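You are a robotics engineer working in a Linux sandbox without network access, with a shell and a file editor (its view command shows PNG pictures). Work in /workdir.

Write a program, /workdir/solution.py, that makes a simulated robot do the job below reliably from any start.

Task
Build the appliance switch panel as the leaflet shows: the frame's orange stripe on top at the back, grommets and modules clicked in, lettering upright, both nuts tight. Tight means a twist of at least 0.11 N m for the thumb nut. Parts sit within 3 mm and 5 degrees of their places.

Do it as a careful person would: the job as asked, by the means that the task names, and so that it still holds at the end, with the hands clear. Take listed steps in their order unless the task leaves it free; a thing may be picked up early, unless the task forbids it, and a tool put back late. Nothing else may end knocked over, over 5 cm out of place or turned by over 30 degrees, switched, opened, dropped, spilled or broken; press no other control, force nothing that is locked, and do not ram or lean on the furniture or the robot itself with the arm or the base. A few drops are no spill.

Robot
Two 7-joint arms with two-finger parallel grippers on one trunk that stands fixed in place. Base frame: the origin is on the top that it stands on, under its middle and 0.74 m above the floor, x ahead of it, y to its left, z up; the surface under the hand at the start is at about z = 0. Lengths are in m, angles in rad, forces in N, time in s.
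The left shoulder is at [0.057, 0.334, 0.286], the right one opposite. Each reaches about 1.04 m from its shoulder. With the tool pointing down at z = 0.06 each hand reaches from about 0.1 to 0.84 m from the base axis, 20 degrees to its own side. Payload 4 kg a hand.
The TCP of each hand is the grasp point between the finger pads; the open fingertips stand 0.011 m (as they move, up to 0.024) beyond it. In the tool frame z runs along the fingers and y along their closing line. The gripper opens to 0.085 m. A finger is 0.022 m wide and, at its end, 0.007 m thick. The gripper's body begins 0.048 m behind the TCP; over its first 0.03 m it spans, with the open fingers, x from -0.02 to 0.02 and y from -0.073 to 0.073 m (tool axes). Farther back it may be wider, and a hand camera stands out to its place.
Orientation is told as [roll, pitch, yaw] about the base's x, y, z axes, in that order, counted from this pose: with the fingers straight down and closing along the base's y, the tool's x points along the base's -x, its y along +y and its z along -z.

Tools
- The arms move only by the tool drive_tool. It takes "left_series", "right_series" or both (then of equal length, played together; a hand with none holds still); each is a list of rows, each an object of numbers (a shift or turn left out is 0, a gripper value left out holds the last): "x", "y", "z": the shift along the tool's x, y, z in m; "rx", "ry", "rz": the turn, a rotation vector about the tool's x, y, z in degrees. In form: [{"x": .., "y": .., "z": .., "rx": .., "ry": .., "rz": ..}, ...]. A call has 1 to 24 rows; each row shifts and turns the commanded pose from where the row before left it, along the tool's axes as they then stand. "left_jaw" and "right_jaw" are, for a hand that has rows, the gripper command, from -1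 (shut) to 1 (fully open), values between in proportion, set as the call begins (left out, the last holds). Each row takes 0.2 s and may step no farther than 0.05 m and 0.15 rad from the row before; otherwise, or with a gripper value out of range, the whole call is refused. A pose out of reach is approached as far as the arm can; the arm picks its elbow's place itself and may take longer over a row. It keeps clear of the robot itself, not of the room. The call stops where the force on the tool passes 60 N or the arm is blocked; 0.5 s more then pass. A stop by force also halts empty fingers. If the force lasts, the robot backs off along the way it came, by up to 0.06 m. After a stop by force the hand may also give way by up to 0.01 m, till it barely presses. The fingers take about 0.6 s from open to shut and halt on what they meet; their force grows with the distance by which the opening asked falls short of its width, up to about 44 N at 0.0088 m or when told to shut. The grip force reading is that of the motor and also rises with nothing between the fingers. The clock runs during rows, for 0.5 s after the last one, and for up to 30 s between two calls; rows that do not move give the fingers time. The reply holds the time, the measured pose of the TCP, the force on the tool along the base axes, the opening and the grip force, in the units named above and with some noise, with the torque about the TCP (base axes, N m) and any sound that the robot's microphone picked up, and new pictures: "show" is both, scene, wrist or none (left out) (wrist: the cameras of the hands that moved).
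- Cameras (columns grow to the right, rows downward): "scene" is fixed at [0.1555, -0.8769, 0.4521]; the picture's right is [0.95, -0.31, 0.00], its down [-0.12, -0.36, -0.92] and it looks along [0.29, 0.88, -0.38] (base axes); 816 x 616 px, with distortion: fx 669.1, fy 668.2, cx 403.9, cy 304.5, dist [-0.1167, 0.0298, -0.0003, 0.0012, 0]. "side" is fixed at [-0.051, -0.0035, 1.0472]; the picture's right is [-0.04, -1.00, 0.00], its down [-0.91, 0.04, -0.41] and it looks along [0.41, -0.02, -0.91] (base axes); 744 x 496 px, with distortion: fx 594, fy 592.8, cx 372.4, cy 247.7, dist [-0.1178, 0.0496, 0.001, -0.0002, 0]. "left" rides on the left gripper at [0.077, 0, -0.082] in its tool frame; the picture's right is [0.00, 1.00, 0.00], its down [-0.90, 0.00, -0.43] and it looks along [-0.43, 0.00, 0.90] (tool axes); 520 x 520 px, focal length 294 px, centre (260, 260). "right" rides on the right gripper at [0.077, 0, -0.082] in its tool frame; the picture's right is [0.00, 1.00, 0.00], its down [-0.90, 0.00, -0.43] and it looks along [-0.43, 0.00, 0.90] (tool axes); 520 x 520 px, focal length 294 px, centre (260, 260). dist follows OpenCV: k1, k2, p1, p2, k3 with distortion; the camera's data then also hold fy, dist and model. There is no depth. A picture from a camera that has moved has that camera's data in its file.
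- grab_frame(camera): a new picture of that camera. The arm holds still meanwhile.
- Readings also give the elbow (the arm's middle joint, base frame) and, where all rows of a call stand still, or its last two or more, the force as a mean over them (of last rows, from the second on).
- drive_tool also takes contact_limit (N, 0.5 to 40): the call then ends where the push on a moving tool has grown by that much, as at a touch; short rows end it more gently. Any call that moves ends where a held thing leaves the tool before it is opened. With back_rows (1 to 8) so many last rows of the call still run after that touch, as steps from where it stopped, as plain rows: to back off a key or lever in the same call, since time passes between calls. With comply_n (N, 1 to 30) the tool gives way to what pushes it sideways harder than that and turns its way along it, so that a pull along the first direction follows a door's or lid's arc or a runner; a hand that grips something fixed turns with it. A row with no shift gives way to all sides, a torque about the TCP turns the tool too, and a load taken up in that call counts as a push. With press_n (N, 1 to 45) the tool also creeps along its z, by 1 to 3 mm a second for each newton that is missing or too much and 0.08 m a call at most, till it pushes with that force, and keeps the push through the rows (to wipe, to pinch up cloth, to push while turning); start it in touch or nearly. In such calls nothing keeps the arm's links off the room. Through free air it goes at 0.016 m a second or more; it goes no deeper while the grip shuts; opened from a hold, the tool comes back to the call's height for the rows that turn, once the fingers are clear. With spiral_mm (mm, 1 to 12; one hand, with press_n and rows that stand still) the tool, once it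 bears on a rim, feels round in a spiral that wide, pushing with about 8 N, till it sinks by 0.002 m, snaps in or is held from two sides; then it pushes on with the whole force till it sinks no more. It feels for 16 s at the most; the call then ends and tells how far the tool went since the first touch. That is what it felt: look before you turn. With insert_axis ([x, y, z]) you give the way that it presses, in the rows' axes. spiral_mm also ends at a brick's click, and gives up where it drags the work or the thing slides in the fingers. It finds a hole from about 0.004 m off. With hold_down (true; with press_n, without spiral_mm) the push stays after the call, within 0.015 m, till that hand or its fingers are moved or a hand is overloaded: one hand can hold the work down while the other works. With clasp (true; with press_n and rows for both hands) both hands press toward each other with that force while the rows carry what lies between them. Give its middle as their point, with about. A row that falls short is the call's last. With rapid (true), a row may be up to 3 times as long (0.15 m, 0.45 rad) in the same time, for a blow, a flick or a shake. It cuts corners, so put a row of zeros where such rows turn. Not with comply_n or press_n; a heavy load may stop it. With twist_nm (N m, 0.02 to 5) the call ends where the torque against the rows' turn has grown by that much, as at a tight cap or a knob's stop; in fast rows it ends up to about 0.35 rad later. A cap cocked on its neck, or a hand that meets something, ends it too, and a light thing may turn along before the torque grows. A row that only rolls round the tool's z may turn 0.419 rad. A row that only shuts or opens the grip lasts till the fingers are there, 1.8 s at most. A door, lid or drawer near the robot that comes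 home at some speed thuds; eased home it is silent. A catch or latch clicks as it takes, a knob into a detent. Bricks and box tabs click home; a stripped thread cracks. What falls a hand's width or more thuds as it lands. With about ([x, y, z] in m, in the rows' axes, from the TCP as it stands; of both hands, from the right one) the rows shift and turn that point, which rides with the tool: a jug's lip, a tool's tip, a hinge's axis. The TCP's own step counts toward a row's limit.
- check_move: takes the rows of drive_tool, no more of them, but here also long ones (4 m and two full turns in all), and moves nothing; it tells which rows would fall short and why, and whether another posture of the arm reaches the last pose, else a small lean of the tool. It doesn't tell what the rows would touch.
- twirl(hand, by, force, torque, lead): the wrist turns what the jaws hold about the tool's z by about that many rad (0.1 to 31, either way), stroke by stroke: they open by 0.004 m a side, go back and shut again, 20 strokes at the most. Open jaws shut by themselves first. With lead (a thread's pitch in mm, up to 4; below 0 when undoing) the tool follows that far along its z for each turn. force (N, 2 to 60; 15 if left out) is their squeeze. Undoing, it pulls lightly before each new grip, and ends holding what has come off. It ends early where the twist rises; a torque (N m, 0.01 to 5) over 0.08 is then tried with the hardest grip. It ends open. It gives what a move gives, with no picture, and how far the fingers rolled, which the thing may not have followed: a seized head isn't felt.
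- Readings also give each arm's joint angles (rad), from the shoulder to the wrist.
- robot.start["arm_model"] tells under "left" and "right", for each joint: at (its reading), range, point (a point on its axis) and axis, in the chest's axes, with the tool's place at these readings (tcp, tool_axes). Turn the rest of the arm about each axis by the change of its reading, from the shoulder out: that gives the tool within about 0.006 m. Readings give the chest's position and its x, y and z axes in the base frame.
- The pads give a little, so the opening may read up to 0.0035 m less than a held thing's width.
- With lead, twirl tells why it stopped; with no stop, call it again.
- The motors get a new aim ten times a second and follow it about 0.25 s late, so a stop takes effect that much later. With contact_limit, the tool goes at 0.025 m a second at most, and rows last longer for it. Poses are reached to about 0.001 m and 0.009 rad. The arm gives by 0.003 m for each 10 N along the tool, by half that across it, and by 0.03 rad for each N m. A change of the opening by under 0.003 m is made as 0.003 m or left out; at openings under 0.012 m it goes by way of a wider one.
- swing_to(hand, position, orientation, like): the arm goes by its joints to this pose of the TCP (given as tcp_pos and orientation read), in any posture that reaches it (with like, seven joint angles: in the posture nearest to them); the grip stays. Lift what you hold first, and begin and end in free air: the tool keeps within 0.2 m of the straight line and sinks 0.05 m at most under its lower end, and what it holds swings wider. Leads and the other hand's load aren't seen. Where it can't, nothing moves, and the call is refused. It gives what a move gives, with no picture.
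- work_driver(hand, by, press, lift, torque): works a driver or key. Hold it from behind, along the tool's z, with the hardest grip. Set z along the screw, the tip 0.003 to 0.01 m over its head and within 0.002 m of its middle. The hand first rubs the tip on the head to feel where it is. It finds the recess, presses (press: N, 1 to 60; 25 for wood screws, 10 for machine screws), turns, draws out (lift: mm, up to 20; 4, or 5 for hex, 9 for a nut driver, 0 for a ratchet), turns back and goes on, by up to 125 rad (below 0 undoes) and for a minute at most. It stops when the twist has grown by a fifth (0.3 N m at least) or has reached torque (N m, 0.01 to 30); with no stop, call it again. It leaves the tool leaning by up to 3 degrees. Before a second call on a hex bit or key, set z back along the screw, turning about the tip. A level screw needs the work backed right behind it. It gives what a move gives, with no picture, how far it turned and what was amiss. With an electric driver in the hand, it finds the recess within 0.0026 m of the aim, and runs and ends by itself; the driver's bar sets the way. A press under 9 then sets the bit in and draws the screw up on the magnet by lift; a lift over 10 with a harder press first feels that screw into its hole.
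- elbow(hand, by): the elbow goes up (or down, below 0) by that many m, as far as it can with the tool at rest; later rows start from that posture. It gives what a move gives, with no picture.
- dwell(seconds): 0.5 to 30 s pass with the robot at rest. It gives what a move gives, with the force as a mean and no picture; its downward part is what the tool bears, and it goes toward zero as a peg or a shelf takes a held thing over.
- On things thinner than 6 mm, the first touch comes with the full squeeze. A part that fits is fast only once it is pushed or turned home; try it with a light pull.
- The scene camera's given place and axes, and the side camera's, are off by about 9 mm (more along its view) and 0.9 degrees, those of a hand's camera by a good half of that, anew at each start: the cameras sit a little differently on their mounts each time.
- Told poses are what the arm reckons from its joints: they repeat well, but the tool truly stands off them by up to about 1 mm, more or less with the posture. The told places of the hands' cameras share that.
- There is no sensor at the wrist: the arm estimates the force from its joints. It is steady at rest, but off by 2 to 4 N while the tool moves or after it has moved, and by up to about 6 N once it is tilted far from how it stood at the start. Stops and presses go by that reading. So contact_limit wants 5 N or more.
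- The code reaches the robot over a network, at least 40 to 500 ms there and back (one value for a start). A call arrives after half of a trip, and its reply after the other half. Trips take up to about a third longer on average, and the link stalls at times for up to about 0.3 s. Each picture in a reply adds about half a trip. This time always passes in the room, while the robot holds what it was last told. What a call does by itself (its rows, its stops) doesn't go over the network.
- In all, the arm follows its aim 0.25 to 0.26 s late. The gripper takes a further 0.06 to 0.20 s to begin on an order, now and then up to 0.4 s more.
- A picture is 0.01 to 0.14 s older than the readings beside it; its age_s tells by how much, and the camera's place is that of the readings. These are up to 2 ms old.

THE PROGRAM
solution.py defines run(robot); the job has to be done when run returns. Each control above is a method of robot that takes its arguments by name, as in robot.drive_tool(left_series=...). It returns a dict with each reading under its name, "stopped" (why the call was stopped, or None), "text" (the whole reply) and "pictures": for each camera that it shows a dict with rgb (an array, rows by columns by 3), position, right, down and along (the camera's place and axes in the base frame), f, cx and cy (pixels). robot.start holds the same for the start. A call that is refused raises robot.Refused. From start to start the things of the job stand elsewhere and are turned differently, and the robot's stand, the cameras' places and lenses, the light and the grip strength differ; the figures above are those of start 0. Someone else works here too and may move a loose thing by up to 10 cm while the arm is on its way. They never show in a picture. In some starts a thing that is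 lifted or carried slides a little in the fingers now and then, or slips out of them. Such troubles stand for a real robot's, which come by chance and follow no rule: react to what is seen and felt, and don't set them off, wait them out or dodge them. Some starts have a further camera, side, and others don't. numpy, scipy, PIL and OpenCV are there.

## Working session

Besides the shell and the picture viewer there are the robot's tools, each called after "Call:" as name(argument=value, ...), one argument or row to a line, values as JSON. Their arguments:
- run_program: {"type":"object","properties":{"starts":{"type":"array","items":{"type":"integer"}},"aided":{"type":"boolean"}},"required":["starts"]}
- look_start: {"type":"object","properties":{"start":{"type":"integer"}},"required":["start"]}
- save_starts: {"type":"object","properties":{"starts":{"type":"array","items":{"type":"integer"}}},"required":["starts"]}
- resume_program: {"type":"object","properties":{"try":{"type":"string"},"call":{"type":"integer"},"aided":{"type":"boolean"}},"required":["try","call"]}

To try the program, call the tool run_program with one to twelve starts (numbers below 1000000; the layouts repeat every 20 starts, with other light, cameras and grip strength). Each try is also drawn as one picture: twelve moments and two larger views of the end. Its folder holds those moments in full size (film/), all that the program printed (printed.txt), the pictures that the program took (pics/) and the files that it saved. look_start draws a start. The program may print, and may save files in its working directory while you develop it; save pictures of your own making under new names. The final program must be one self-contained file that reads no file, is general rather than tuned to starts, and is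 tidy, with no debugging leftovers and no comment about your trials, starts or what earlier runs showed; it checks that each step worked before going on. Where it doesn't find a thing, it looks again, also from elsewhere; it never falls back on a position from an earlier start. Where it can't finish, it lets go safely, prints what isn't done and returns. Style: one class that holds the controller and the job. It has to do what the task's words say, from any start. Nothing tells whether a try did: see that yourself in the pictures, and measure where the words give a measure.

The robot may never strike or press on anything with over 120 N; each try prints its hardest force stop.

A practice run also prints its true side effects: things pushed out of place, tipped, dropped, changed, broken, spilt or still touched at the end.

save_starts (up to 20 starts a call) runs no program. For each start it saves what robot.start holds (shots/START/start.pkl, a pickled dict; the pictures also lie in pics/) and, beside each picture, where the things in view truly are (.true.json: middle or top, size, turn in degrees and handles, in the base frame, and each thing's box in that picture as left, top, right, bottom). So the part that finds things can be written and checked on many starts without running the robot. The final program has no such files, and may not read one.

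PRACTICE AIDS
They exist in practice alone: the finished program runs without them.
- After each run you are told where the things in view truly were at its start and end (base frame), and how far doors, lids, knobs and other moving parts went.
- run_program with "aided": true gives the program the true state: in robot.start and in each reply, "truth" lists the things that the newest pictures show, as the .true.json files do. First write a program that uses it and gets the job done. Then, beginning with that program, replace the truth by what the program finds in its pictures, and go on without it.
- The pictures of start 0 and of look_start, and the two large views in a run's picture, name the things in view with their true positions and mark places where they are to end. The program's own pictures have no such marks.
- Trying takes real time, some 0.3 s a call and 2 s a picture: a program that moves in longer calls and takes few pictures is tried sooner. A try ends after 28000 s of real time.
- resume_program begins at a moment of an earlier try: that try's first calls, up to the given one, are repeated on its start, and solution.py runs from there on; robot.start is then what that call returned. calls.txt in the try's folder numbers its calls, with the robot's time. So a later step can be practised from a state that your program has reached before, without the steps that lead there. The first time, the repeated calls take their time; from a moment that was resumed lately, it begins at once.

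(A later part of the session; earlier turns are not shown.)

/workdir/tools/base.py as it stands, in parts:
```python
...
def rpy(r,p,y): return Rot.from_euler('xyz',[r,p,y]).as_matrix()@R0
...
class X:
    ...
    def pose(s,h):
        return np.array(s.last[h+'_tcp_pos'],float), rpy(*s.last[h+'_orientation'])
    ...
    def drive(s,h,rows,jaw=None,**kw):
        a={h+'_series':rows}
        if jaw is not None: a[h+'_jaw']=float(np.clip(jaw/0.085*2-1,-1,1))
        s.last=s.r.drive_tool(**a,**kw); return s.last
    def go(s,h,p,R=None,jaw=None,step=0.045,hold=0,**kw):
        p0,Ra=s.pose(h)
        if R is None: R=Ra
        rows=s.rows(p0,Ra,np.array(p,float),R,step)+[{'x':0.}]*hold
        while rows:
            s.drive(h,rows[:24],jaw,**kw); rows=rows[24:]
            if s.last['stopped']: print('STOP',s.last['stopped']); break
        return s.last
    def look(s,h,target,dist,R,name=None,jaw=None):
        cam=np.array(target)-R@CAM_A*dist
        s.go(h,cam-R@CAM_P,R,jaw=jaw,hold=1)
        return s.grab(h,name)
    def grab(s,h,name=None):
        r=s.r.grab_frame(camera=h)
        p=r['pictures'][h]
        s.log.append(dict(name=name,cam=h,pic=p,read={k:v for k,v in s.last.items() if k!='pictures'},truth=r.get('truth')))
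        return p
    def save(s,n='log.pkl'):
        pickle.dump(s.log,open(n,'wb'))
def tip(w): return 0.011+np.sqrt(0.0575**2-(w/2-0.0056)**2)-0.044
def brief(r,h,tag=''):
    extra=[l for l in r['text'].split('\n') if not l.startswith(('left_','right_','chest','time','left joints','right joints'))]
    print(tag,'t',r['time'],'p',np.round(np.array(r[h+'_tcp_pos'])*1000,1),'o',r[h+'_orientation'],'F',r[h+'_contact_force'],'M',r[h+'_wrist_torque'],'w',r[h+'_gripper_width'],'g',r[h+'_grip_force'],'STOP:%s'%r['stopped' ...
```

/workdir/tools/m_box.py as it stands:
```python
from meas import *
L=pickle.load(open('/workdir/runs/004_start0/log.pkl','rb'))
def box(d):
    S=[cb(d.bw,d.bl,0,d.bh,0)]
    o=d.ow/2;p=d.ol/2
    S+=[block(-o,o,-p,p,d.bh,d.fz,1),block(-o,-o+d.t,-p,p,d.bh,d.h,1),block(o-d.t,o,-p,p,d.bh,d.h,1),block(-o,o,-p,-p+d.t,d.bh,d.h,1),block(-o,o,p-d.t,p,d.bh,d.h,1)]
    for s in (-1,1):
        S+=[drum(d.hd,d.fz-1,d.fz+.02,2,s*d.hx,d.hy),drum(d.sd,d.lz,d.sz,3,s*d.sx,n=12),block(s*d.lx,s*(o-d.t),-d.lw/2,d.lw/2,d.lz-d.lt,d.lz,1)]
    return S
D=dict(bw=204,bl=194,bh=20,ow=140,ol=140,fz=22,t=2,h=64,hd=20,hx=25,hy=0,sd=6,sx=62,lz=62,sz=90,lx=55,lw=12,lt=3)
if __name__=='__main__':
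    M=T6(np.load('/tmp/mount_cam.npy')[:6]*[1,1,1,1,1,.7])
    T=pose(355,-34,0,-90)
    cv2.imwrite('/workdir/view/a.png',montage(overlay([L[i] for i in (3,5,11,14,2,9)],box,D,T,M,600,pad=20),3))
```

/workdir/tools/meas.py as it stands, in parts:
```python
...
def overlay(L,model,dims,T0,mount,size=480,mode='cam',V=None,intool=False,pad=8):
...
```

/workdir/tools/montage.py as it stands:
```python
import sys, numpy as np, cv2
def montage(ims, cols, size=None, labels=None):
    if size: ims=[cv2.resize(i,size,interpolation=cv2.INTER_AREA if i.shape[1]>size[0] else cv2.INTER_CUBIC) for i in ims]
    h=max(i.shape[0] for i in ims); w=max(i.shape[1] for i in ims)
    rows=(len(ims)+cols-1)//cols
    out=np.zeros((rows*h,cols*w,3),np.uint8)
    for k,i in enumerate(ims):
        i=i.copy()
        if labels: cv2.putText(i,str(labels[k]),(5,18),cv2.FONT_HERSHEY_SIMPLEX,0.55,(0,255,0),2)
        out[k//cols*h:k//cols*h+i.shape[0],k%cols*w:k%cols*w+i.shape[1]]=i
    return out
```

View /workdir/view/a.png

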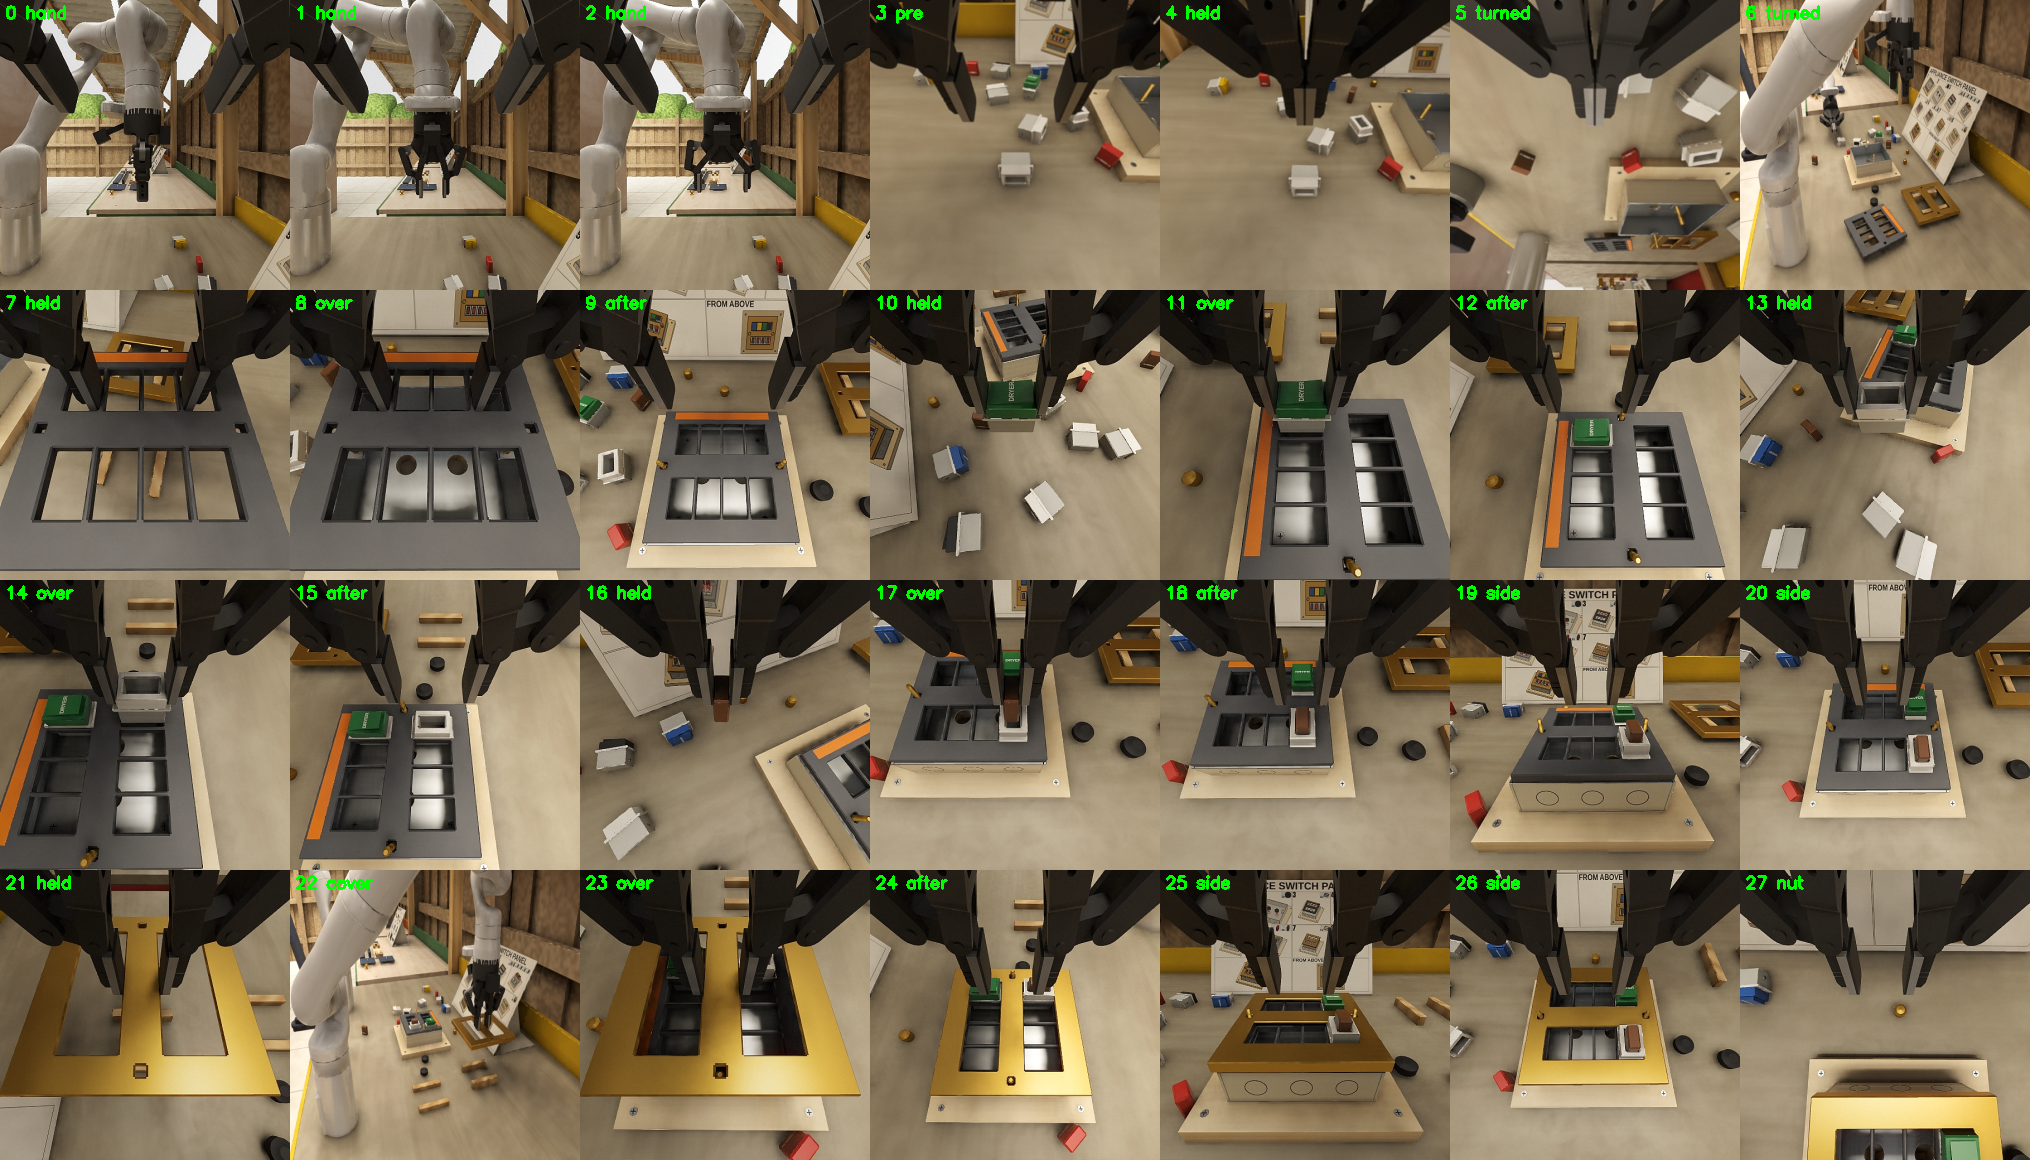

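View /workdir/start0/pics/000_scene.png

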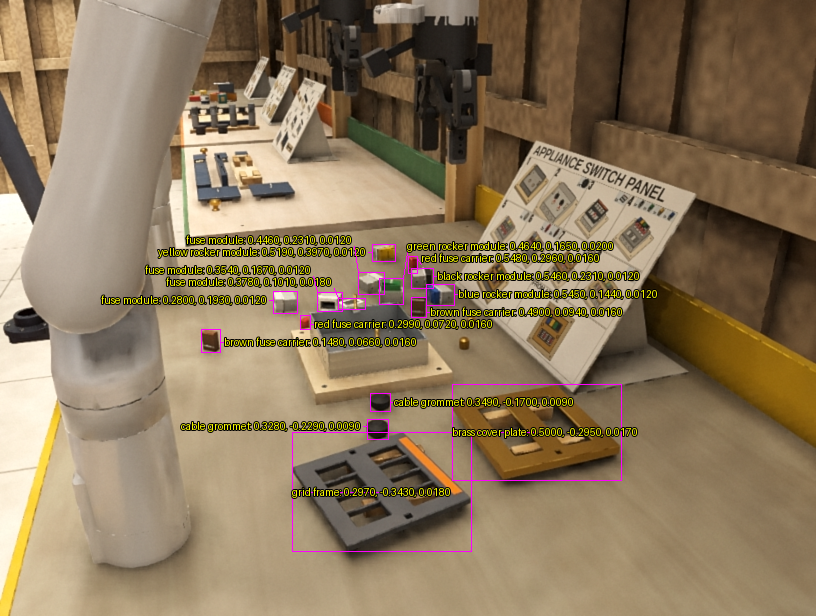

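View /workdir/view/side0.png

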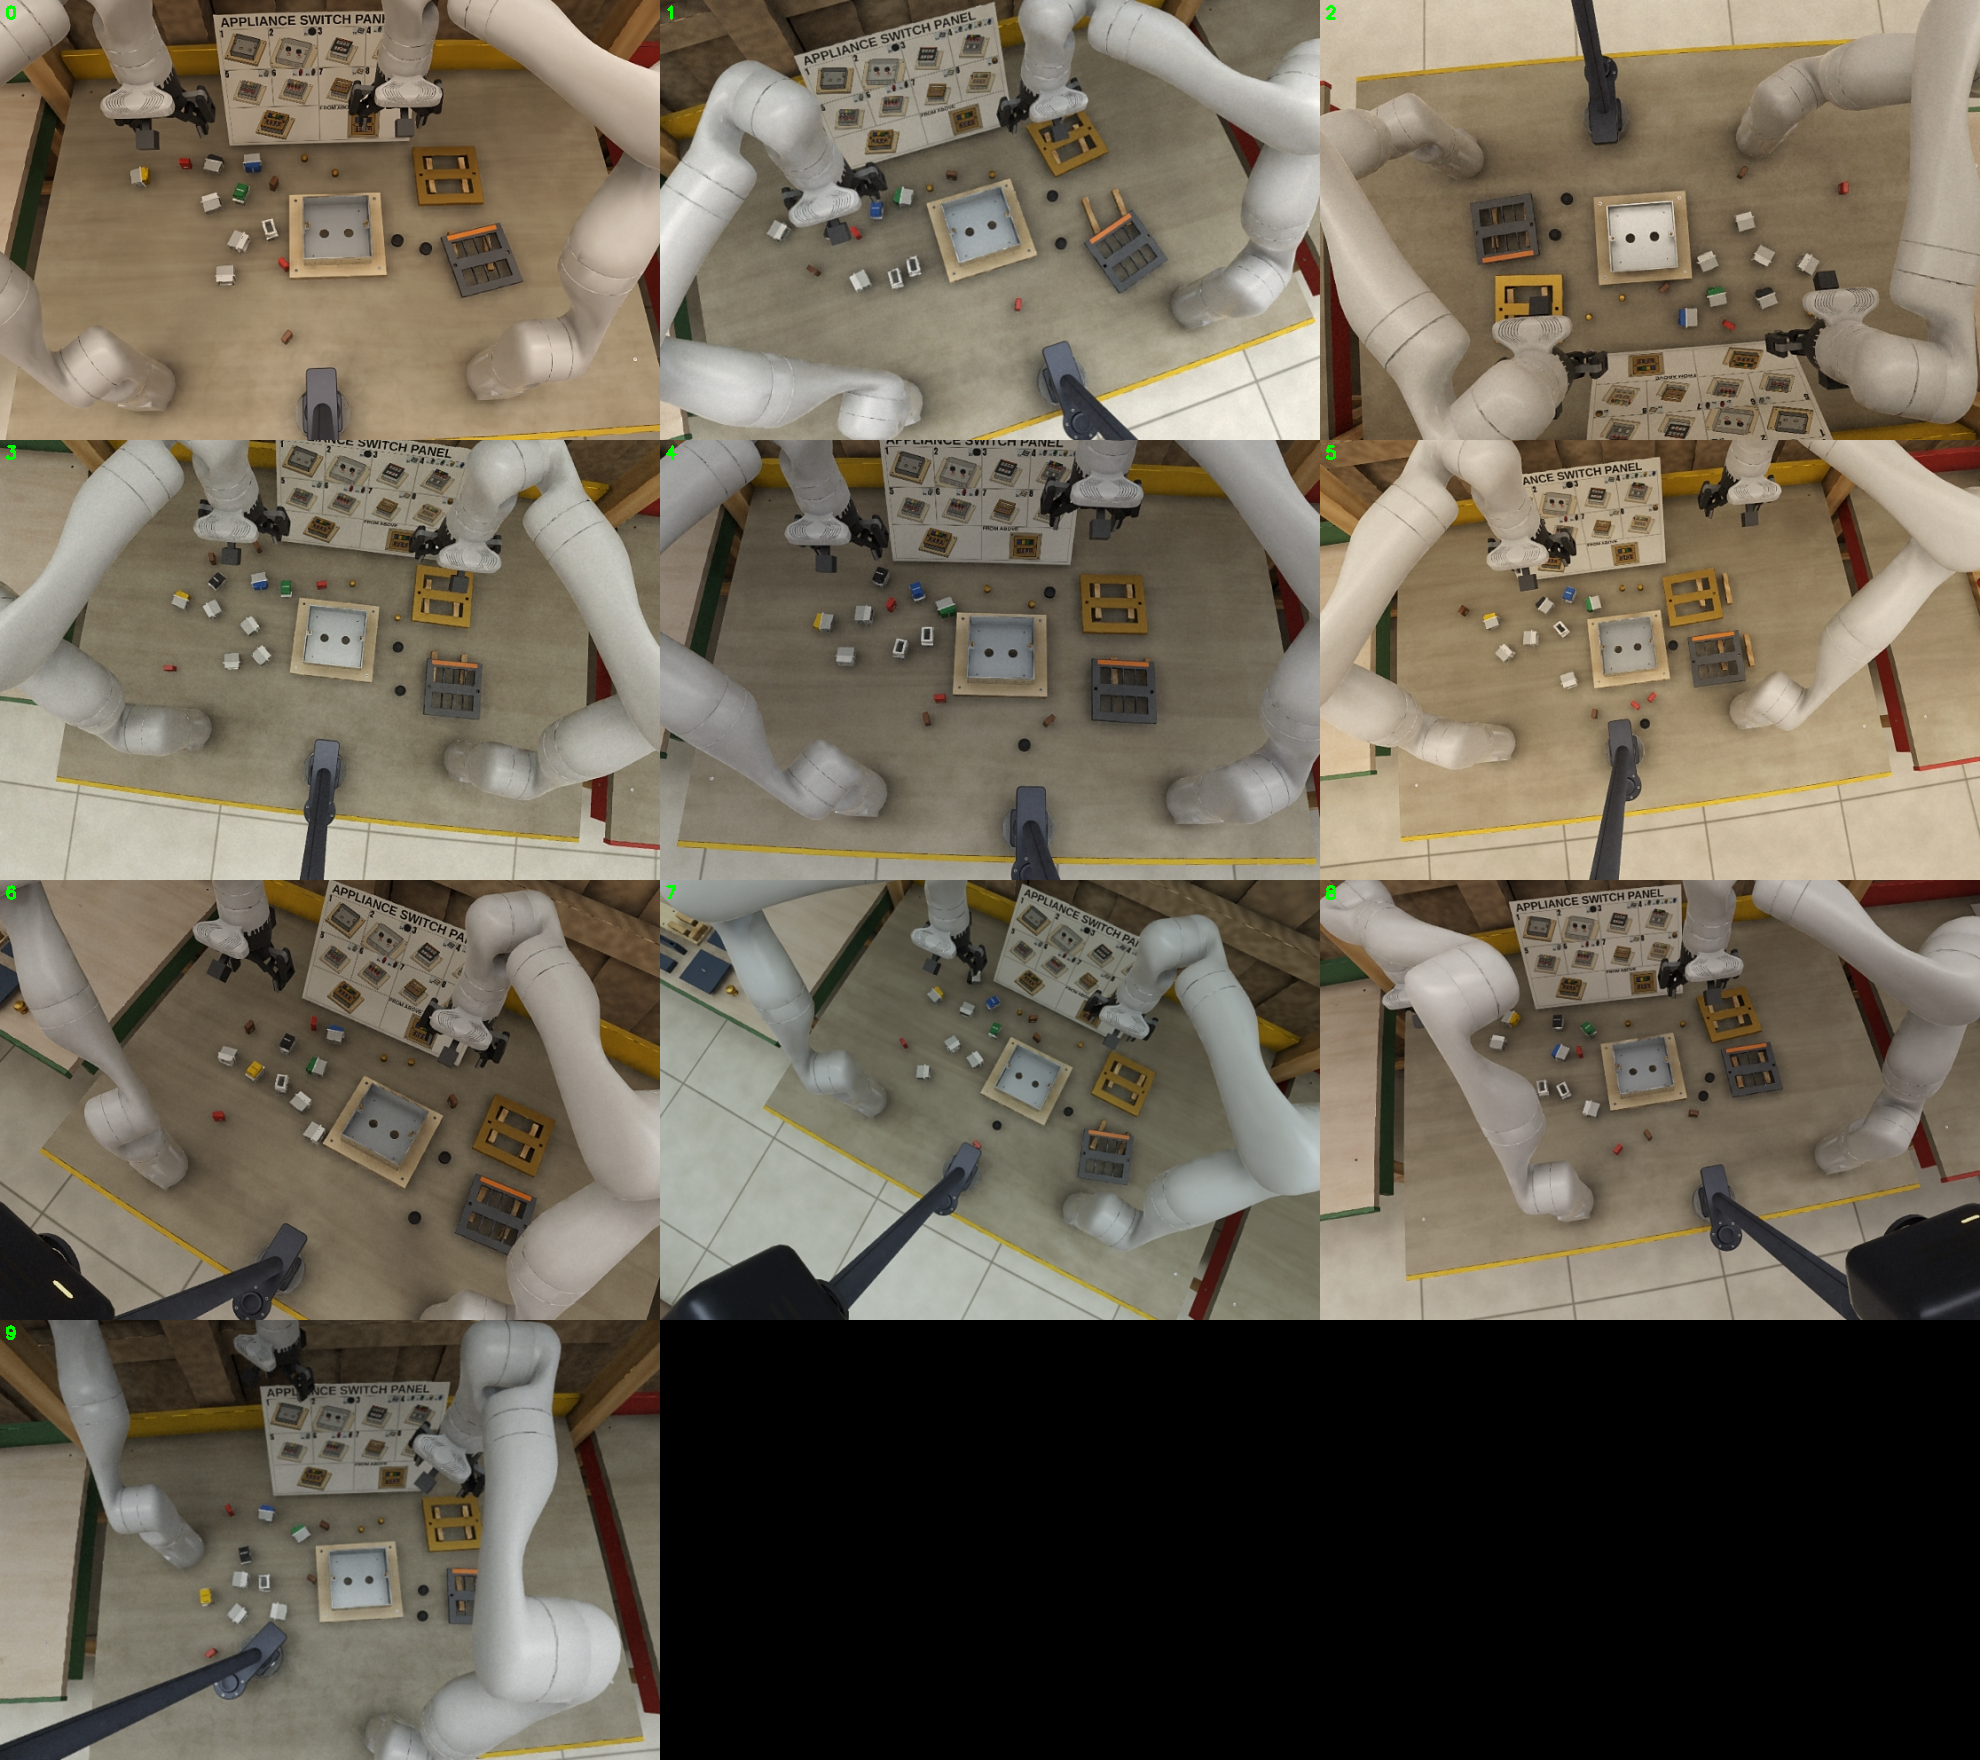

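```bash
cd /workdir; tail -8 runs/006_start0/calls.txt | cut -c1-220; ls runs/006_start0; python3 -c "
import pickle
s=pickle.load(open('shots/0/start.pkl','rb'))
print(s.keys()); print(s['arm_model']); print(s['text'])
import json
for t in json.load(open('shots/0/pics/000_side.true.json'))[:3]: print(t)
" 2>&1 | cut -c1-2500; ls shots/0/pics
```

```text
124 156.0 s grab_frame
125 156.1 s grab_frame
126 159.3 s drive_tool
127 159.4 s grab_frame
128 161.2 s drive_tool
129 161.3 s grab_frame
130 163.1 s drive_tool
131 163.2 s grab_frame
calls.txt
film
film.png
log.pkl
pics
printed.txt
solution.py
Traceback (most recent call last):
  File "<string>", line 6, in <module>
    for t in json.load(open('shots/0/pics/000_side.true.json'))[:3]: print(t)
             ~~~~~~~~~~~~~~~~~~~~~~~~~~~~~~~~~~~~~~~~~~~~~~~~~~^^^^
KeyError: slice(None, 3, None)
dict_keys(['stopped', 'text', 'time', 'left_tcp_pos', 'left_orientation', 'left_contact_force', 'left_wrist_torque', 'left_gripper_width', 'left_grip_force', 'left_joint angles', 'left_elbow', 'right_tcp_pos', 'right_orientation', 'right_contact_force', 'right_wrist_torque', 'right_gripper_width', 'right_grip_force', 'right_joint angles', 'right_elbow', 'chest position', 'chest axes', 'pictures', 'arm_model'])
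{'left': {'at': [-0.67579, 0.36739, -1.38282, 1.5242, 0.35971, 1.54462, 2.44067], 'range': [[-3.05433, 3.05433], [-2.19911, 2.19911], [-3.05433, 3.05433], [0.03491, 2.53073], [-3.05433, 3.05433], [-2.04204, 2.04204], [-3.05433, 3.05433]], 'point': [[0.06, 0.33, -0.1283], [0.0566, 0.3342, 0.0], [0.1116, 0.3864, 0.1964], [0.1667, 0.4291, 0.395], [0.3219, 0.2898, 0.3923], [0.4026, 0.2213, 0.3898], [0.4027, 0.2207, 0.2224]], 'axis': [[0.0, 0.0, -1.0], [-0.6255, 0.7802, 0.0], [0.2802, 0.2247, 0.9333], [0.5984, 0.7194, -0.3528], [0.7629, -0.6461, -0.0235], [0.6463, 0.7631, -0.001], [0.0013, -0.0024, -1.0]], 'slides': [False, False, False, False, False, False, False], 'tcp': [0.4029, 0.2204, 0.0803], 'tool_axes': [[-1.0, 0.0018, -0.0013], [0.0018, 1.0, -0.0024], [0.0013, -0.0024, -1.0]]}, 'right': {'at': [0.02548, 0.36547, -0.66305, 1.44793, 0.2248, 1.40447, 2.44748], 'range': [[-3.05433, 3.05433], [-2.19911, 2.19911], [-3.05433, 3.05433], [0.03491, 2.53073], [-3.05433, 3.05433], [-2.04204, 2.04204], [-3.05433, 3.05433]], 'point': [[0.06, -0.33, -0.1283], [0.0601, -0.3354, 0.0], [0.1355, -0.3398, 0.1965], [0.2068, -0.333, 0.3944], [0.3611, -0.1967, 0.3614], [0.4414, -0.1298, 0.3439], [0.4413, -0.1296, 0.1765]], 'axis': [[0.0, 0.0, 1.0], [-0.0254, 0.9997, 0.0], [-0.3572, -0.0091, -0.934], [-0.5947, 0.7732, 0.22], [-0.7585, -0.6304, 0.165], [-0.6391, 0.7691, 0.0001], [-0.0004, -0.0004, 1.0]], 'slides': [False, False, False, False, False, False, False], 'tcp': [0.4414, -0.1295, 0.0344], 'tool_axes': [[-1.0, 0.0008, -0.0004], [0.0008, 1.0, 0.0004], [0.0004, 0.0004, -1.0]]}}
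time: 0.0
left_tcp_pos: [0.4028, 0.2206, 0.366]
left_orientation: [-0.001, -0.002, -0.002]
left_contact_force: [0.0, 0.0, 0.0]
left_wrist_torque: [0.0, 0.0, 0.0]
left_gripper_width: 0.0852
left_grip_force: 0.1
left_joint angles: [-0.675, 0.367, -1.382, 1.524, 0.36, 1.545, 2.44]
left_elbow: [0.167, 0.429, 0.6811]
right_tcp_pos: [0.4414, -0.1295, 0.32]
right_orientation: [0.0, 0.0, 0.0]
right_contact_force: [0.0, 0.0, 0.0]
right_wrist_torque: [0.0, 0.0, 0.0]
right_gripper_width: 0.0852
right_grip_force: 0.1
right_joint angles: [0.026, 0.365, -0.663, 1.449, 0.225, 1.405, 2.447]
right_elbow: [0.2069, -0.3329, 0.68]
chest position: [0.0002, 0.0001, 0.2859]
chest axes: [[1.0, 0.0004, 0.0], [-0.0004, 1.0, 0.0], [0.0, 0.0, 1.0]]
000_left.json
000_left.png
000_left.true.json
000_right.json
000_right.png
000_right.true.json
000_scene.json
000_scene.png
000_scene.true.json
000_side.json
000_side.png
000_side.true.json
```

```bash
cd /workdir/tools; cat > /tmp/n.py <<'E'
import sys; sys.path.insert(0,'/workdir/tools')
from m_parts import *
L=pickle.load(open('/workdir/runs/006_start0/log.pkl','rb'))
D=dict(d=15,z0=14,z1=17,i=10)
B=[L[27]];D,T,_,V=fit(B,nut,D,pose(517,-43,-0.6,0),M,[],Rs=(8,5,3,2,1.5,1,1,.7),mode='tcp',fitpose=(3,4))
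cv2.imwrite('/workdir/view/a.png',montage(overlay(B,nut,D,T,M,400,'tcp',V),1))
E
python3 /tmp/n.py; cat ../runs/006_start0/printed.txt | tail -30 | cut -c1-260
```

```text
med [0.11]
{}
pose [517.1  -43.51  -0.6 ] [0. 0. 0.]
open t 84.0 p [396.4 -78.5  92.5] o [0.0, 0.004, -1.571] F [-0.6, 1.0, -0.9] M [0.01, -0.42, 0.02] w 0.044 g 0.1  [] []
   truth [([0.397, -0.079, 0.064], -90.0, 0)]
pre t 90.9 p [376.8 101.5  48.4] o [0.002, -0.002, -1.257] F [-1.6, 1.3, 0.1] M [-0.05, -0.54, 0.07] w 0.052 g 0.2  [] []
grip t 92.6 p [377.1 101.5  49.5] o [0.005, 0.004, -1.257] F [-2.2, 1.4, 1.0] M [-0.06, -0.62, 0.09] w 0.034 g 43.9  [] []
lift t 94.6 p [377.2 100.3 159.3] o [-0.003, 0.002, -1.265] F [-2.1, 1.0, -2.0] M [-0.01, -0.59, 0.09] w 0.034 g 43.4  [] []
over t 99.0 p [334.1 -79.7 118.7] o [0.004, 0.002, -1.574] F [-0.8, 1.5, 0.2] M [-0.09, -0.46, 0.02] w 0.034 g 43.7  [] []
touch t 101.1 p [334.3 -79.9  94.8] o [0.004, 0.002, -1.574] F [-1.5, 0.1, 0.6] M [0.22, -0.3, 0.05] w 0.034 g 44.0 STOP:True [''] ['stopped in row 6 (right hand)']
press10 t 102.8 p [334.6 -79.5  94.6] o [0.007, 0.002, -1.572] F [-2.9, -1.6, 10.0] M [0.17, -0.37, 0.04] w 0.034 g 43.7  [] []
press20 t 104.6 p [334.6 -79.4  94.5] o [0.009, 0.0, -1.572] F [-4.2, -3.6, 20.2] M [0.11, -0.32, 0.07] w 0.034 g 44.0  [] []
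press30 t 106.4 p [334.5 -79.2  94.3] o [0.009, 0.0, -1.571] F [-5.3, -5.5, 30.1] M [0.08, -0.25, 0.09] w 0.034 g 44.1  [] []
press40 t 108.2 p [334.1 -79.6  92.9] o [0.009, 0.003, -1.571] F [-6.3, -7.9, 39.8] M [0.15, -0.02, 0.15] w 0.034 g 43.9  ['heard: snap'] ['heard']
open t 111.0 p [333.6 -80.6  92.6] o [0.007, 0.003, -1.571] F [-0.6, -0.5, 0.4] M [0.29, -0.18, -0.04] w 0.0444 g 0.2  [] []
   truth [([0.335, -0.08, 0.062], -90.0, 0), ([0.354, 0.167, 0.012], 67.0, 86), ([0.308, 0.195, 0.012], -4.0, 86), ([0.446, 0.231, 0.012], -164.0, 86)]
pre t 118.0 p [488.8  93.7  46.9] o [0.003, -0.005, -0.436] F [-0.7, 1.1, 0.3] M [-0.07, -0.29, -0.05] w 0.0304 g 0.1  [] []
grip t 119.6 p [488.8  93.7  47. ] o [0.002, 0.004, -0.437] F [-0.9, 0.3, 0.3] M [0.03, -0.29, -0.03] w 0.012 g 43.9  [] []
lift t 121.6 p [489.8  93.8 160.2] o [0.002, -0.005, -0.436] F [-1.6, 2.0, -1.2] M [-0.22, -0.52, 0.09] w 0.012 g 43.3  [] []
over t 125.6 p [335.  -78.9 131.2] o [0.0, 0.002, 0.002] F [-1.1, 1.2, 0.2] M [-0.09, -0.38, 0.15] w 0.012 g 43.7  [] []
touch t 127.0 p [334.8 -79.  125.1] o [0.0, 0.002, 0.002] F [-1.5, 0.5, -0.1] M [0.14, -0.35, 0.1] w 0.012 g 44.0 STOP:True [''] ['stopped in row 4 (right hand)']
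press10 t 128.7 p [334.5 -78.9 124.9] o [-0.005, -0.002, -0.002] F [-2.7, -1.3, 9.4] M [0.03, -0.25, 0.09] w 0.012 g 43.3  [] []
press20 t 130.5 p [334.3 -79.  124.7] o [-0.007, -0.002, -0.002] F [-3.8, -3.3, 19.3] M [-0.07, -0.22, 0.12] w 0.012 g 43.8  [] []
press30 t 132.3 p [334.  -79.2 124.4] o [-0.007, 0.0, 0.002] F [-6.4, -4.8, 29.2] M [-0.1, -0.14, 0.17] w 0.012 g 44.3  [] []
open t 134.2 p [334.1 -79.1 124.6] o [-0.007, 0.0, 0.002] F [-2.3, 1.2, -0.1] M [-0.02, -0.61, -0.03] w 0.0216 g 0.0  [] []
   truth [([0.148, 0.066, 0.016], 52.0, 0), ([0.334, -0.079, 0.076], 90.0, 0)]
pre t 145.4 p [ 499.3 -294.3   42.2] o [-0.002, -0.004, -1.573] F [-1.5, 0.8, 0.0] M [-0.08, -0.51, -0.13] w 0.0396 g 0.2  [] []
grip t 147.0 p [ 500.2 -294.7   42.4] o [-0.002, -0.004, -1.573] F [-1.0, 0.4, -0.5] M [0.11, -0.42, -0.13] w 0.026 g 43.7  [] []
lift t 149.0 p [ 498.2 -295.5  160.6] o [0.003, -0.002, -1.564] F [-1.3, -0.2, -2.8] M [0.18, -0.57, -0.1] w 0.026 g 44.0  [] []
over t 153.1 p [364.6 -40.4 117.1] o [0.0, 0.002, -1.566] F [-0.6, 0.6, -1.9] M [0.07, -0.13, -0.05] w 0.026 g 43.6  [] []
   truth [([0.365, -0.04, 0.092], -90.0, 0)]
open t 154.9 p [364.6 -40.4 117.2] o [0.0, 0.002, -1.566] F [-0.7, 0.3, 0.2] M [0.12, -0.16, -0.04] w 0.0304 g 0.0  [] []
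   truth [([0.365, -0.04, 0.067], -90.0, 0)]
```

```bash
cd /workdir; cat > solution.py <<'E'
import sys; sys.path.insert(0,'/workdir/tools')
from base import *
mm=lambda *a:np.array(a)/1000
def run(robot):
    x=X(robot); h='right'; Z={'x':0.}
    x.last=robot.dwell(seconds=0.5)
    B=mm(364.75,-40.25,0)
    R=rpy(0,0,0); p=mm(517.1,-43.5,8)+[0,0,tip(0.015)]
    x.go(h,[p[0],p[1],0.14],R,jaw=0.035); x.go(h,p+[0,0,.03],R); x.go(h,p,R,step=0.01,hold=2); brief(x.last,h,'pre')
    x.drive(h,[Z]*3,jaw=0); brief(x.last,h,'grip')
    x.go(h,[p[0],p[1],0.16],R,hold=2); x.grab(h,'held')
    s=B+mm(0,-60.6,82+8+8)+[0,0,tip(0.015)]
    x.go(h,s+[0,0,0.03],R); x.go(h,s,R,hold=2); x.go(h,s,R,hold=2); brief(x.last,h,'over'); x.grab(h,'over')
    x.drive(h,[{'z':0.003}]*7,contact_limit=6); brief(x.last,h,'touch'); x.grab(h,'touch')
    x.drive(h,[Z]*3,press_n=4); brief(x.last,h,'press')
    for i in range(4):
        x.drive(h,[{'rz':18.}]*4+[Z],press_n=4,twist_nm=0.1); brief(x.last,h,'turn')
    x.grab(h,'turned')
    x.drive(h,[Z]*3,jaw=0.020); brief(x.last,h,'open')
    x.drive(h,[{'rz':-24.}]*12+[Z]); brief(x.last,h,'back')
    x.grab(h,'back')
    x.save()
E
```

```text
(no output)
```

Call:
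resume_program(
  try="006_start0",
  call=131,
  aided=true,
)

```text
start 0: the program ran to its end; ended at 198 s after 22 calls; force stops 0; side effects: none; picture: runs/007_start0/film.png
truly, at the start (base frame, m): grid frame middle [0.297, -0.343, 0.018], turned -78.0 degrees; brown fuse carrier middle [0.148, 0.066, 0.016], turned 52.0 degrees; red fuse carrier middle [0.299, 0.072, 0.016], turned 131.0 degrees; brown fuse carrier middle [0.49, 0.094, 0.016], turned 65.0 degrees; red fuse carrier middle [0.548, 0.296, 0.016], turned -3.0 degrees; brass cover plate middle [0.5, -0.295, 0.017], turned -90.0 degrees; cable grommet middle [0.349, -0.17, 0.009], turned -145.0 degrees; cable grommet middle [0.328, -0.229, 0.009], turned 110.0 degrees; blue rocker module middle [0.545, 0.144, 0.012], turned 5.0 degrees; fuse module middle [0.378, 0.101, 0.018], turned -72.0 degrees; yellow rocker module middle [0.519, 0.397, 0.012], turned 102.0 degrees; fuse module middle [0.354, 0.167, 0.012], turned 67.0 degrees; green rocker module middle [0.464, 0.165, 0.02], turned -109.0 degrees; fuse module middle [0.28, 0.193, 0.012], turned 1.0 degrees; black rocker module middle [0.546, 0.231, 0.012], turned 165.0 degrees; fuse module middle [0.446, 0.231, 0.012], turned -164.0 degrees
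truly, at the end (base frame, m): grid frame middle [0.365, -0.04, 0.062], turned -90.0 degrees; brown fuse carrier middle [0.148, 0.066, 0.016], turned 52.0 degrees; red fuse carrier middle [0.299, 0.072, 0.016], turned 131.0 degrees; brown fuse carrier middle [0.334, -0.079, 0.076], turned 90.0 degrees; red fuse carrier middle [0.548, 0.296, 0.016], turned -3.0 degrees; brass cover plate middle [0.365, -0.04, 0.067], turned -90.0 degrees; cable grommet middle [0.349, -0.17, 0.009], turned -145.0 degrees; cable grommet middle [0.328, -0.229, 0.009], turned 110.0 degrees; blue rocker module middle [0.545, 0.144, 0.012], turned 5.0 degrees; fuse module middle [0.335, -0.08, 0.062], turned -90.0 degrees; yellow rocker module middle [0.519, 0.397, 0.012], turned 102.0 degrees; fuse module middle [0.354, 0.167, 0.012], turned 67.0 degrees; green rocker module middle [0.397, -0.079, 0.064], turned -90.0 degrees; fuse module middle [0.308, 0.195, 0.012], turned -4.0 degrees; black rocker module middle [0.546, 0.231, 0.012], turned 165.0 degrees; fuse module middle [0.446, 0.231, 0.012], turned -164.0 degrees
pre t 168.2 p [516.6 -43.8  32.8] o [0.0, 0.002, -0.003] F [-0.2, 0.3, 0.3] M [0.18, -0.23, -0.04] w 0.0352 g 0.0  [] []
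grip t 169.8 p [516.5 -43.8  32.9] o [-0.002, -0.007, -0.003] F [-0.3, -0.8, 0.0] M [0.26, -0.23, -0.05] w 0.0152 g 44.0  [] []
over t 176.8 p [ 364.9 -101.5  121.4] o [0.003, 0.0, 0.004] F [-2.1, 0.4, 0.1] M [0.12, -0.28, 0.06] w 0.0152 g 43.9  [] []
touch t 178.6 p [ 364.6 -100.8  110. ] o [0.002, 0.0, 0.004] F [-0.5, 0.0, 1.2] M [0.1, -0.16, -0.14] w 0.0152 g 44.1 STOP:stopped in row 6 (right hand): the force on the tool changed by as much as was asked; the commanded pose now lies on the row's line, as far along as the tool got ["stopped in row 6 (right hand): the force on the tool changed by as much as was asked; the commanded pose now lies on the row's line, as far along as the tool got"] ['stopped in row 6 (right hand)']
press t 179.9 p [ 364.6 -100.8  110. ] o [0.003, 0.0, 0.004] F [0.2, 2.5, 3.3] M [0.14, -0.16, -0.13] w 0.0152 g 43.9  [] []
turn t 180.9 p [ 364.7 -100.7  109.9] o [0.0, 0.002, -0.148] F [-0.7, 1.0, 1.2] M [0.26, -0.25, 0.06] w 0.0152 g 44.0 STOP:stopped in row 2 (right hand): the torque grew by the amount asked; the commanded pose is now the measured one ['stopped in row 2 (right hand): the torque grew by the amount asked; the commanded pose is now the measured one'] ['stopped in row 2 (right hand)']
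turn t 184.5 p [ 364.8 -100.7  109.6] o [-0.002, 0.003, -1.407] F [-2.3, 0.3, 6.1] M [-0.05, -0.34, 0.15] w 0.0152 g 43.9  [] []
turn t 187.2 p [ 364.9 -100.5  109.4] o [-0.003, 0.0, -2.662] F [-1.4, 0.9, 5.0] M [-0.06, -0.51, 0.07] w 0.0152 g 44.2  [] []
turn t 190.8 p [ 364.9 -100.8  109.1] o [0.0, -0.002, 2.365] F [-3.0, 0.5, 4.4] M [-0.02, -0.53, 0.01] w 0.0152 g 44.1  [] []
open t 192.7 p [ 364.9 -100.8  109.1] o [0.0, -0.002, 2.367] F [-2.3, 0.6, -0.6] M [-0.03, -0.6, 0.03] w 0.02 g 0.0  [] []
back t 197.7 p [ 364.9 -100.3  107.8] o [0.003, -0.004, 1.113] F [-0.1, 0.7, 0.2] M [-0.03, -0.2, -0.07] w 0.02 g 0.1  [] []
```

```bash
cd /workdir; cat > solution.py <<'E'
import sys; sys.path.insert(0,'/workdir/tools')
from base import *
mm=lambda *a:np.array(a)/1000
def run(robot):
    x=X(robot); h='right'; Z={'x':0.}
    x.last=robot.dwell(seconds=0.5)
    x.go(h,mm(364.8,-100.7,109),hold=2); brief(x.last,h,'start')
    for i in range(3):
        x.last=robot.twirl(hand=h,by=31,force=15,torque=0.16,lead=1.25); brief(x.last,h,'twirl'); print(x.last['text'][-700:])
        x.grab(h,'tw')
    for tq in (0.25,0.4,0.7):
        x.last=robot.twirl(hand=h,by=6,force=15,torque=tq,lead=1.25); brief(x.last,h,'twirl')
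    q,_=x.pose(h); x.go(h,q+[0,0,0.08]); x.look(h,mm(364.8,-100.7,80),0.16,rpy(0,-0.5,0),'after')
    x.save()
E
tail -3 runs/007_start0/calls.txt
```

```text
151 192.7 s drive_tool
152 197.7 s drive_tool
153 197.8 s grab_frame
```

Call:
resume_program(
  try="007_start0",
  call=153,
  aided=true,
)

```text
start 0: the program ran to its end; ended at 465 s after 14 calls; force stops 0; side effects: none; picture: runs/008_start0/film.png
truly, at the start (base frame, m): grid frame middle [0.297, -0.343, 0.018], turned -78.0 degrees; brown fuse carrier middle [0.148, 0.066, 0.016], turned 52.0 degrees; red fuse carrier middle [0.299, 0.072, 0.016], turned 131.0 degrees; brown fuse carrier middle [0.49, 0.094, 0.016], turned 65.0 degrees; red fuse carrier middle [0.548, 0.296, 0.016], turned -3.0 degrees; brass cover plate middle [0.5, -0.295, 0.017], turned -90.0 degrees; cable grommet middle [0.349, -0.17, 0.009], turned -145.0 degrees; cable grommet middle [0.328, -0.229, 0.009], turned 110.0 degrees; blue rocker module middle [0.545, 0.144, 0.012], turned 5.0 degrees; fuse module middle [0.378, 0.101, 0.018], turned -72.0 degrees; yellow rocker module middle [0.519, 0.397, 0.012], turned 102.0 degrees; fuse module middle [0.354, 0.167, 0.012], turned 67.0 degrees; green rocker module middle [0.464, 0.165, 0.02], turned -109.0 degrees; fuse module middle [0.28, 0.193, 0.012], turned 1.0 degrees; black rocker module middle [0.546, 0.231, 0.012], turned 165.0 degrees; fuse module middle [0.446, 0.231, 0.012], turned -164.0 degrees
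truly, at the end (base frame, m): grid frame middle [0.365, -0.04, 0.062], turned -90.0 degrees; brown fuse carrier middle [0.148, 0.066, 0.016], turned 52.0 degrees; red fuse carrier middle [0.299, 0.072, 0.016], turned 131.0 degrees; brown fuse carrier middle [0.334, -0.079, 0.076], turned 90.0 degrees; red fuse carrier middle [0.548, 0.296, 0.016], turned -3.0 degrees; brass cover plate middle [0.365, -0.039, 0.067], turned -90.0 degrees; cable grommet middle [0.349, -0.17, 0.009], turned -145.0 degrees; cable grommet middle [0.328, -0.229, 0.009], turned 110.0 degrees; blue rocker module middle [0.545, 0.144, 0.012], turned 5.0 degrees; fuse module middle [0.334, -0.079, 0.062], turned -90.0 degrees; yellow rocker module middle [0.519, 0.397, 0.012], turned 102.0 degrees; fuse module middle [0.354, 0.167, 0.012], turned 67.0 degrees; green rocker module middle [0.397, -0.079, 0.064], turned -90.0 degrees; fuse module middle [0.308, 0.195, 0.012], turned -4.0 degrees; black rocker module middle [0.546, 0.231, 0.012], turned 165.0 degrees; fuse module middle [0.446, 0.231, 0.012], turned -164.0 degrees
ue: [0.33, -0.27, -0.12]
left_gripper_width: 0.056
left_grip_force: 0.0
left_joint angles: [-2.154, 0.429, -1.733, 1.874, 0.431, 1.361, 1.881]
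left_elbow: [-0.0441, 0.4641, 0.6709]
right_tcp_pos: [0.365, -0.1008, 0.106]
right_orientation: [0.0, -0.001, -0.127]
right_contact_force: [-0.1, 1.0, 0.0]
right_mean force: [0.03, 0.87, -0.01]
right_wrist_torque: [0.02, -0.45, 0.08]
right_gripper_width: 0.0224
right_grip_force: 0.0
right_joint angles: [1.414, 0.719, 1.171, 2.044, -0.831, 0.962, -3.065]
right_elbow: [0.1129, -0.053, 0.5979]
chest position: [0.0002, 0.0001, 0.2859]
chest axes: [[1.0, 0.0, 0.0], [0.0, 1.0, 0.0], [0.0, 0.0, 1.0]]
fingers rolled: 14.661
strokes: 6
twirl t 347.6 p [ 364.8 -100.4  104.9] o [-0.004, 0.0, 1.597] F [-1.6, 0.5, 0.1] M [-0.02, -0.46, -0.01] w 0.0224 g 0.1 STOP:the twist at the wrist rose to the torque asked for ['fingers rolled: 1.257', 'strokes: 3', 'stopped: the twist at the wrist rose to the torque asked for'] ['fingers rolled', 'strokes']
r_width: 0.056
left_grip_force: 0.0
left_joint angles: [-2.154, 0.429, -1.733, 1.874, 0.431, 1.361, 1.881]
left_elbow: [-0.0441, 0.4641, 0.6709]
right_tcp_pos: [0.3648, -0.1004, 0.1049]
right_orientation: [-0.004, 0.0, 1.597]
right_contact_force: [-1.6, 0.5, 0.1]
right_mean force: [-1.55, 0.46, 0.03]
right_wrist_torque: [-0.02, -0.46, -0.01]
right_gripper_width: 0.0224
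right_grip_force: 0.1
right_joint angles: [1.127, 0.522, 0.67, 2.037, -0.476, 0.738, -1.707]
right_elbow: [0.157, -0.1402, 0.649]
chest position: [0.0002, 0.0001, 0.2859]
chest axes: [[1.0, 0.0, 0.0], [0.0, 1.0, 0.0], [0.0, 0.0, 1.0]]
fingers rolled: 1.257
strokes: 3
stopped: the twist at the wrist rose to the torque asked for
twirl t 359.0 p [ 364.8 -100.4  104.8] o [-0.002, 0.0, 1.459] F [-1.2, 0.3, 0.7] M [0.18, -0.68, 0.21] w 0.0224 g 0.1 STOP:the twist at the wrist rose to the torque asked for ['fingers rolled: 0.035', 'strokes: 2', 'stopped: the twist at the wrist rose to the torque asked for'] ['fingers rolled', 'strokes']
twirl t 425.1 p [ 364.7 -100.8  103.9] o [-0.003, 0.009, 1.839] F [-1.0, -0.4, 1.1] M [0.35, -0.48, 0.02] w 0.0232 g 0.2 STOP:the twist at the wrist rose to the torque asked for ['fingers rolled: 5.027', 'strokes: 8', 'stopped: the twist at the wrist rose to the torque asked for'] ['fingers rolled', 'strokes']
twirl t 459.8 p [ 364.9 -101.1  104.4] o [0.002, 0.007, 2.12] F [-1.5, 1.5, -0.3] M [-0.06, -0.61, 0.13] w 0.0236 g 0.0  ['fingers rolled: 6.004', 'strokes: 4'] ['fingers rolled', 'strokes']
```

```bash
cd /workdir; grep -E "^(twirl|start)" runs/008_start0/printed.txt | cut -c1-420; cat > /tmp/v.py <<'E'
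import sys,pickle; sys.path.insert(0,'/workdir/tools')
from montage import *
L=pickle.load(open('/workdir/runs/007_start0/log.pkl','rb'))+pickle.load(open('/workdir/runs/008_start0/log.pkl','rb'))
ims=[l['pic']['rgb'][::-1,::-1,::-1][80:320,140:380].copy() for l in L]
cv2.imwrite('/workdir/view/a.png',montage(ims,5,(380,380),[l['name'] for l in L]))
E
python3 /tmp/v.py
```

```text
start t 200.1 p [ 364.9 -100.5  108.1] o [0.002, -0.003, 1.112] F [0.0, 0.7, 0.2] M [-0.01, -0.2, -0.08] w 0.02 g 0.1  [] []
twirl t 264.2 p [ 364.5 -100.6  106.4] o [-0.01, 0.0, 1.981] F [-1.4, 0.6, 0.5] M [0.09, -0.26, 0.02] w 0.0236 g 0.0  ['fingers rolled: 17.977', 'strokes: 6'] ['fingers rolled', 'strokes']
twirl t 324.9 p [ 365.  -100.8  106. ] o [0.0, -0.001, -0.127] F [-0.1, 1.0, 0.0] M [0.02, -0.45, 0.08] w 0.0224 g 0.0  ['fingers rolled: 14.661', 'strokes: 6'] ['fingers rolled', 'strokes']
twirl t 347.6 p [ 364.8 -100.4  104.9] o [-0.004, 0.0, 1.597] F [-1.6, 0.5, 0.1] M [-0.02, -0.46, -0.01] w 0.0224 g 0.1 STOP:the twist at the wrist rose to the torque asked for ['fingers rolled: 1.257', 'strokes: 3', 'stopped: the twist at the wrist rose to the torque asked for'] ['fingers rolled', 'strokes']
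twirl t 359.0 p [ 364.8 -100.4  104.8] o [-0.002, 0.0, 1.459] F [-1.2, 0.3, 0.7] M [0.18, -0.68, 0.21] w 0.0224 g 0.1 STOP:the twist at the wrist rose to the torque asked for ['fingers rolled: 0.035', 'strokes: 2', 'stopped: the twist at the wrist rose to the torque asked for'] ['fingers rolled', 'strokes']
twirl t 425.1 p [ 364.7 -100.8  103.9] o [-0.003, 0.009, 1.839] F [-1.0, -0.4, 1.1] M [0.35, -0.48, 0.02] w 0.0232 g 0.2 STOP:the twist at the wrist rose to the torque asked for ['fingers rolled: 5.027', 'strokes: 8', 'stopped: the twist at the wrist rose to the torque asked for'] ['fingers rolled', 'strokes']
twirl t 459.8 p [ 364.9 -101.1  104.4] o [0.002, 0.007, 2.12] F [-1.5, 1.5, -0.3] M [-0.06, -0.61, 0.13] w 0.0236 g 0.0  ['fingers rolled: 6.004', 'strokes: 4'] ['fingers rolled', 'strokes']
```

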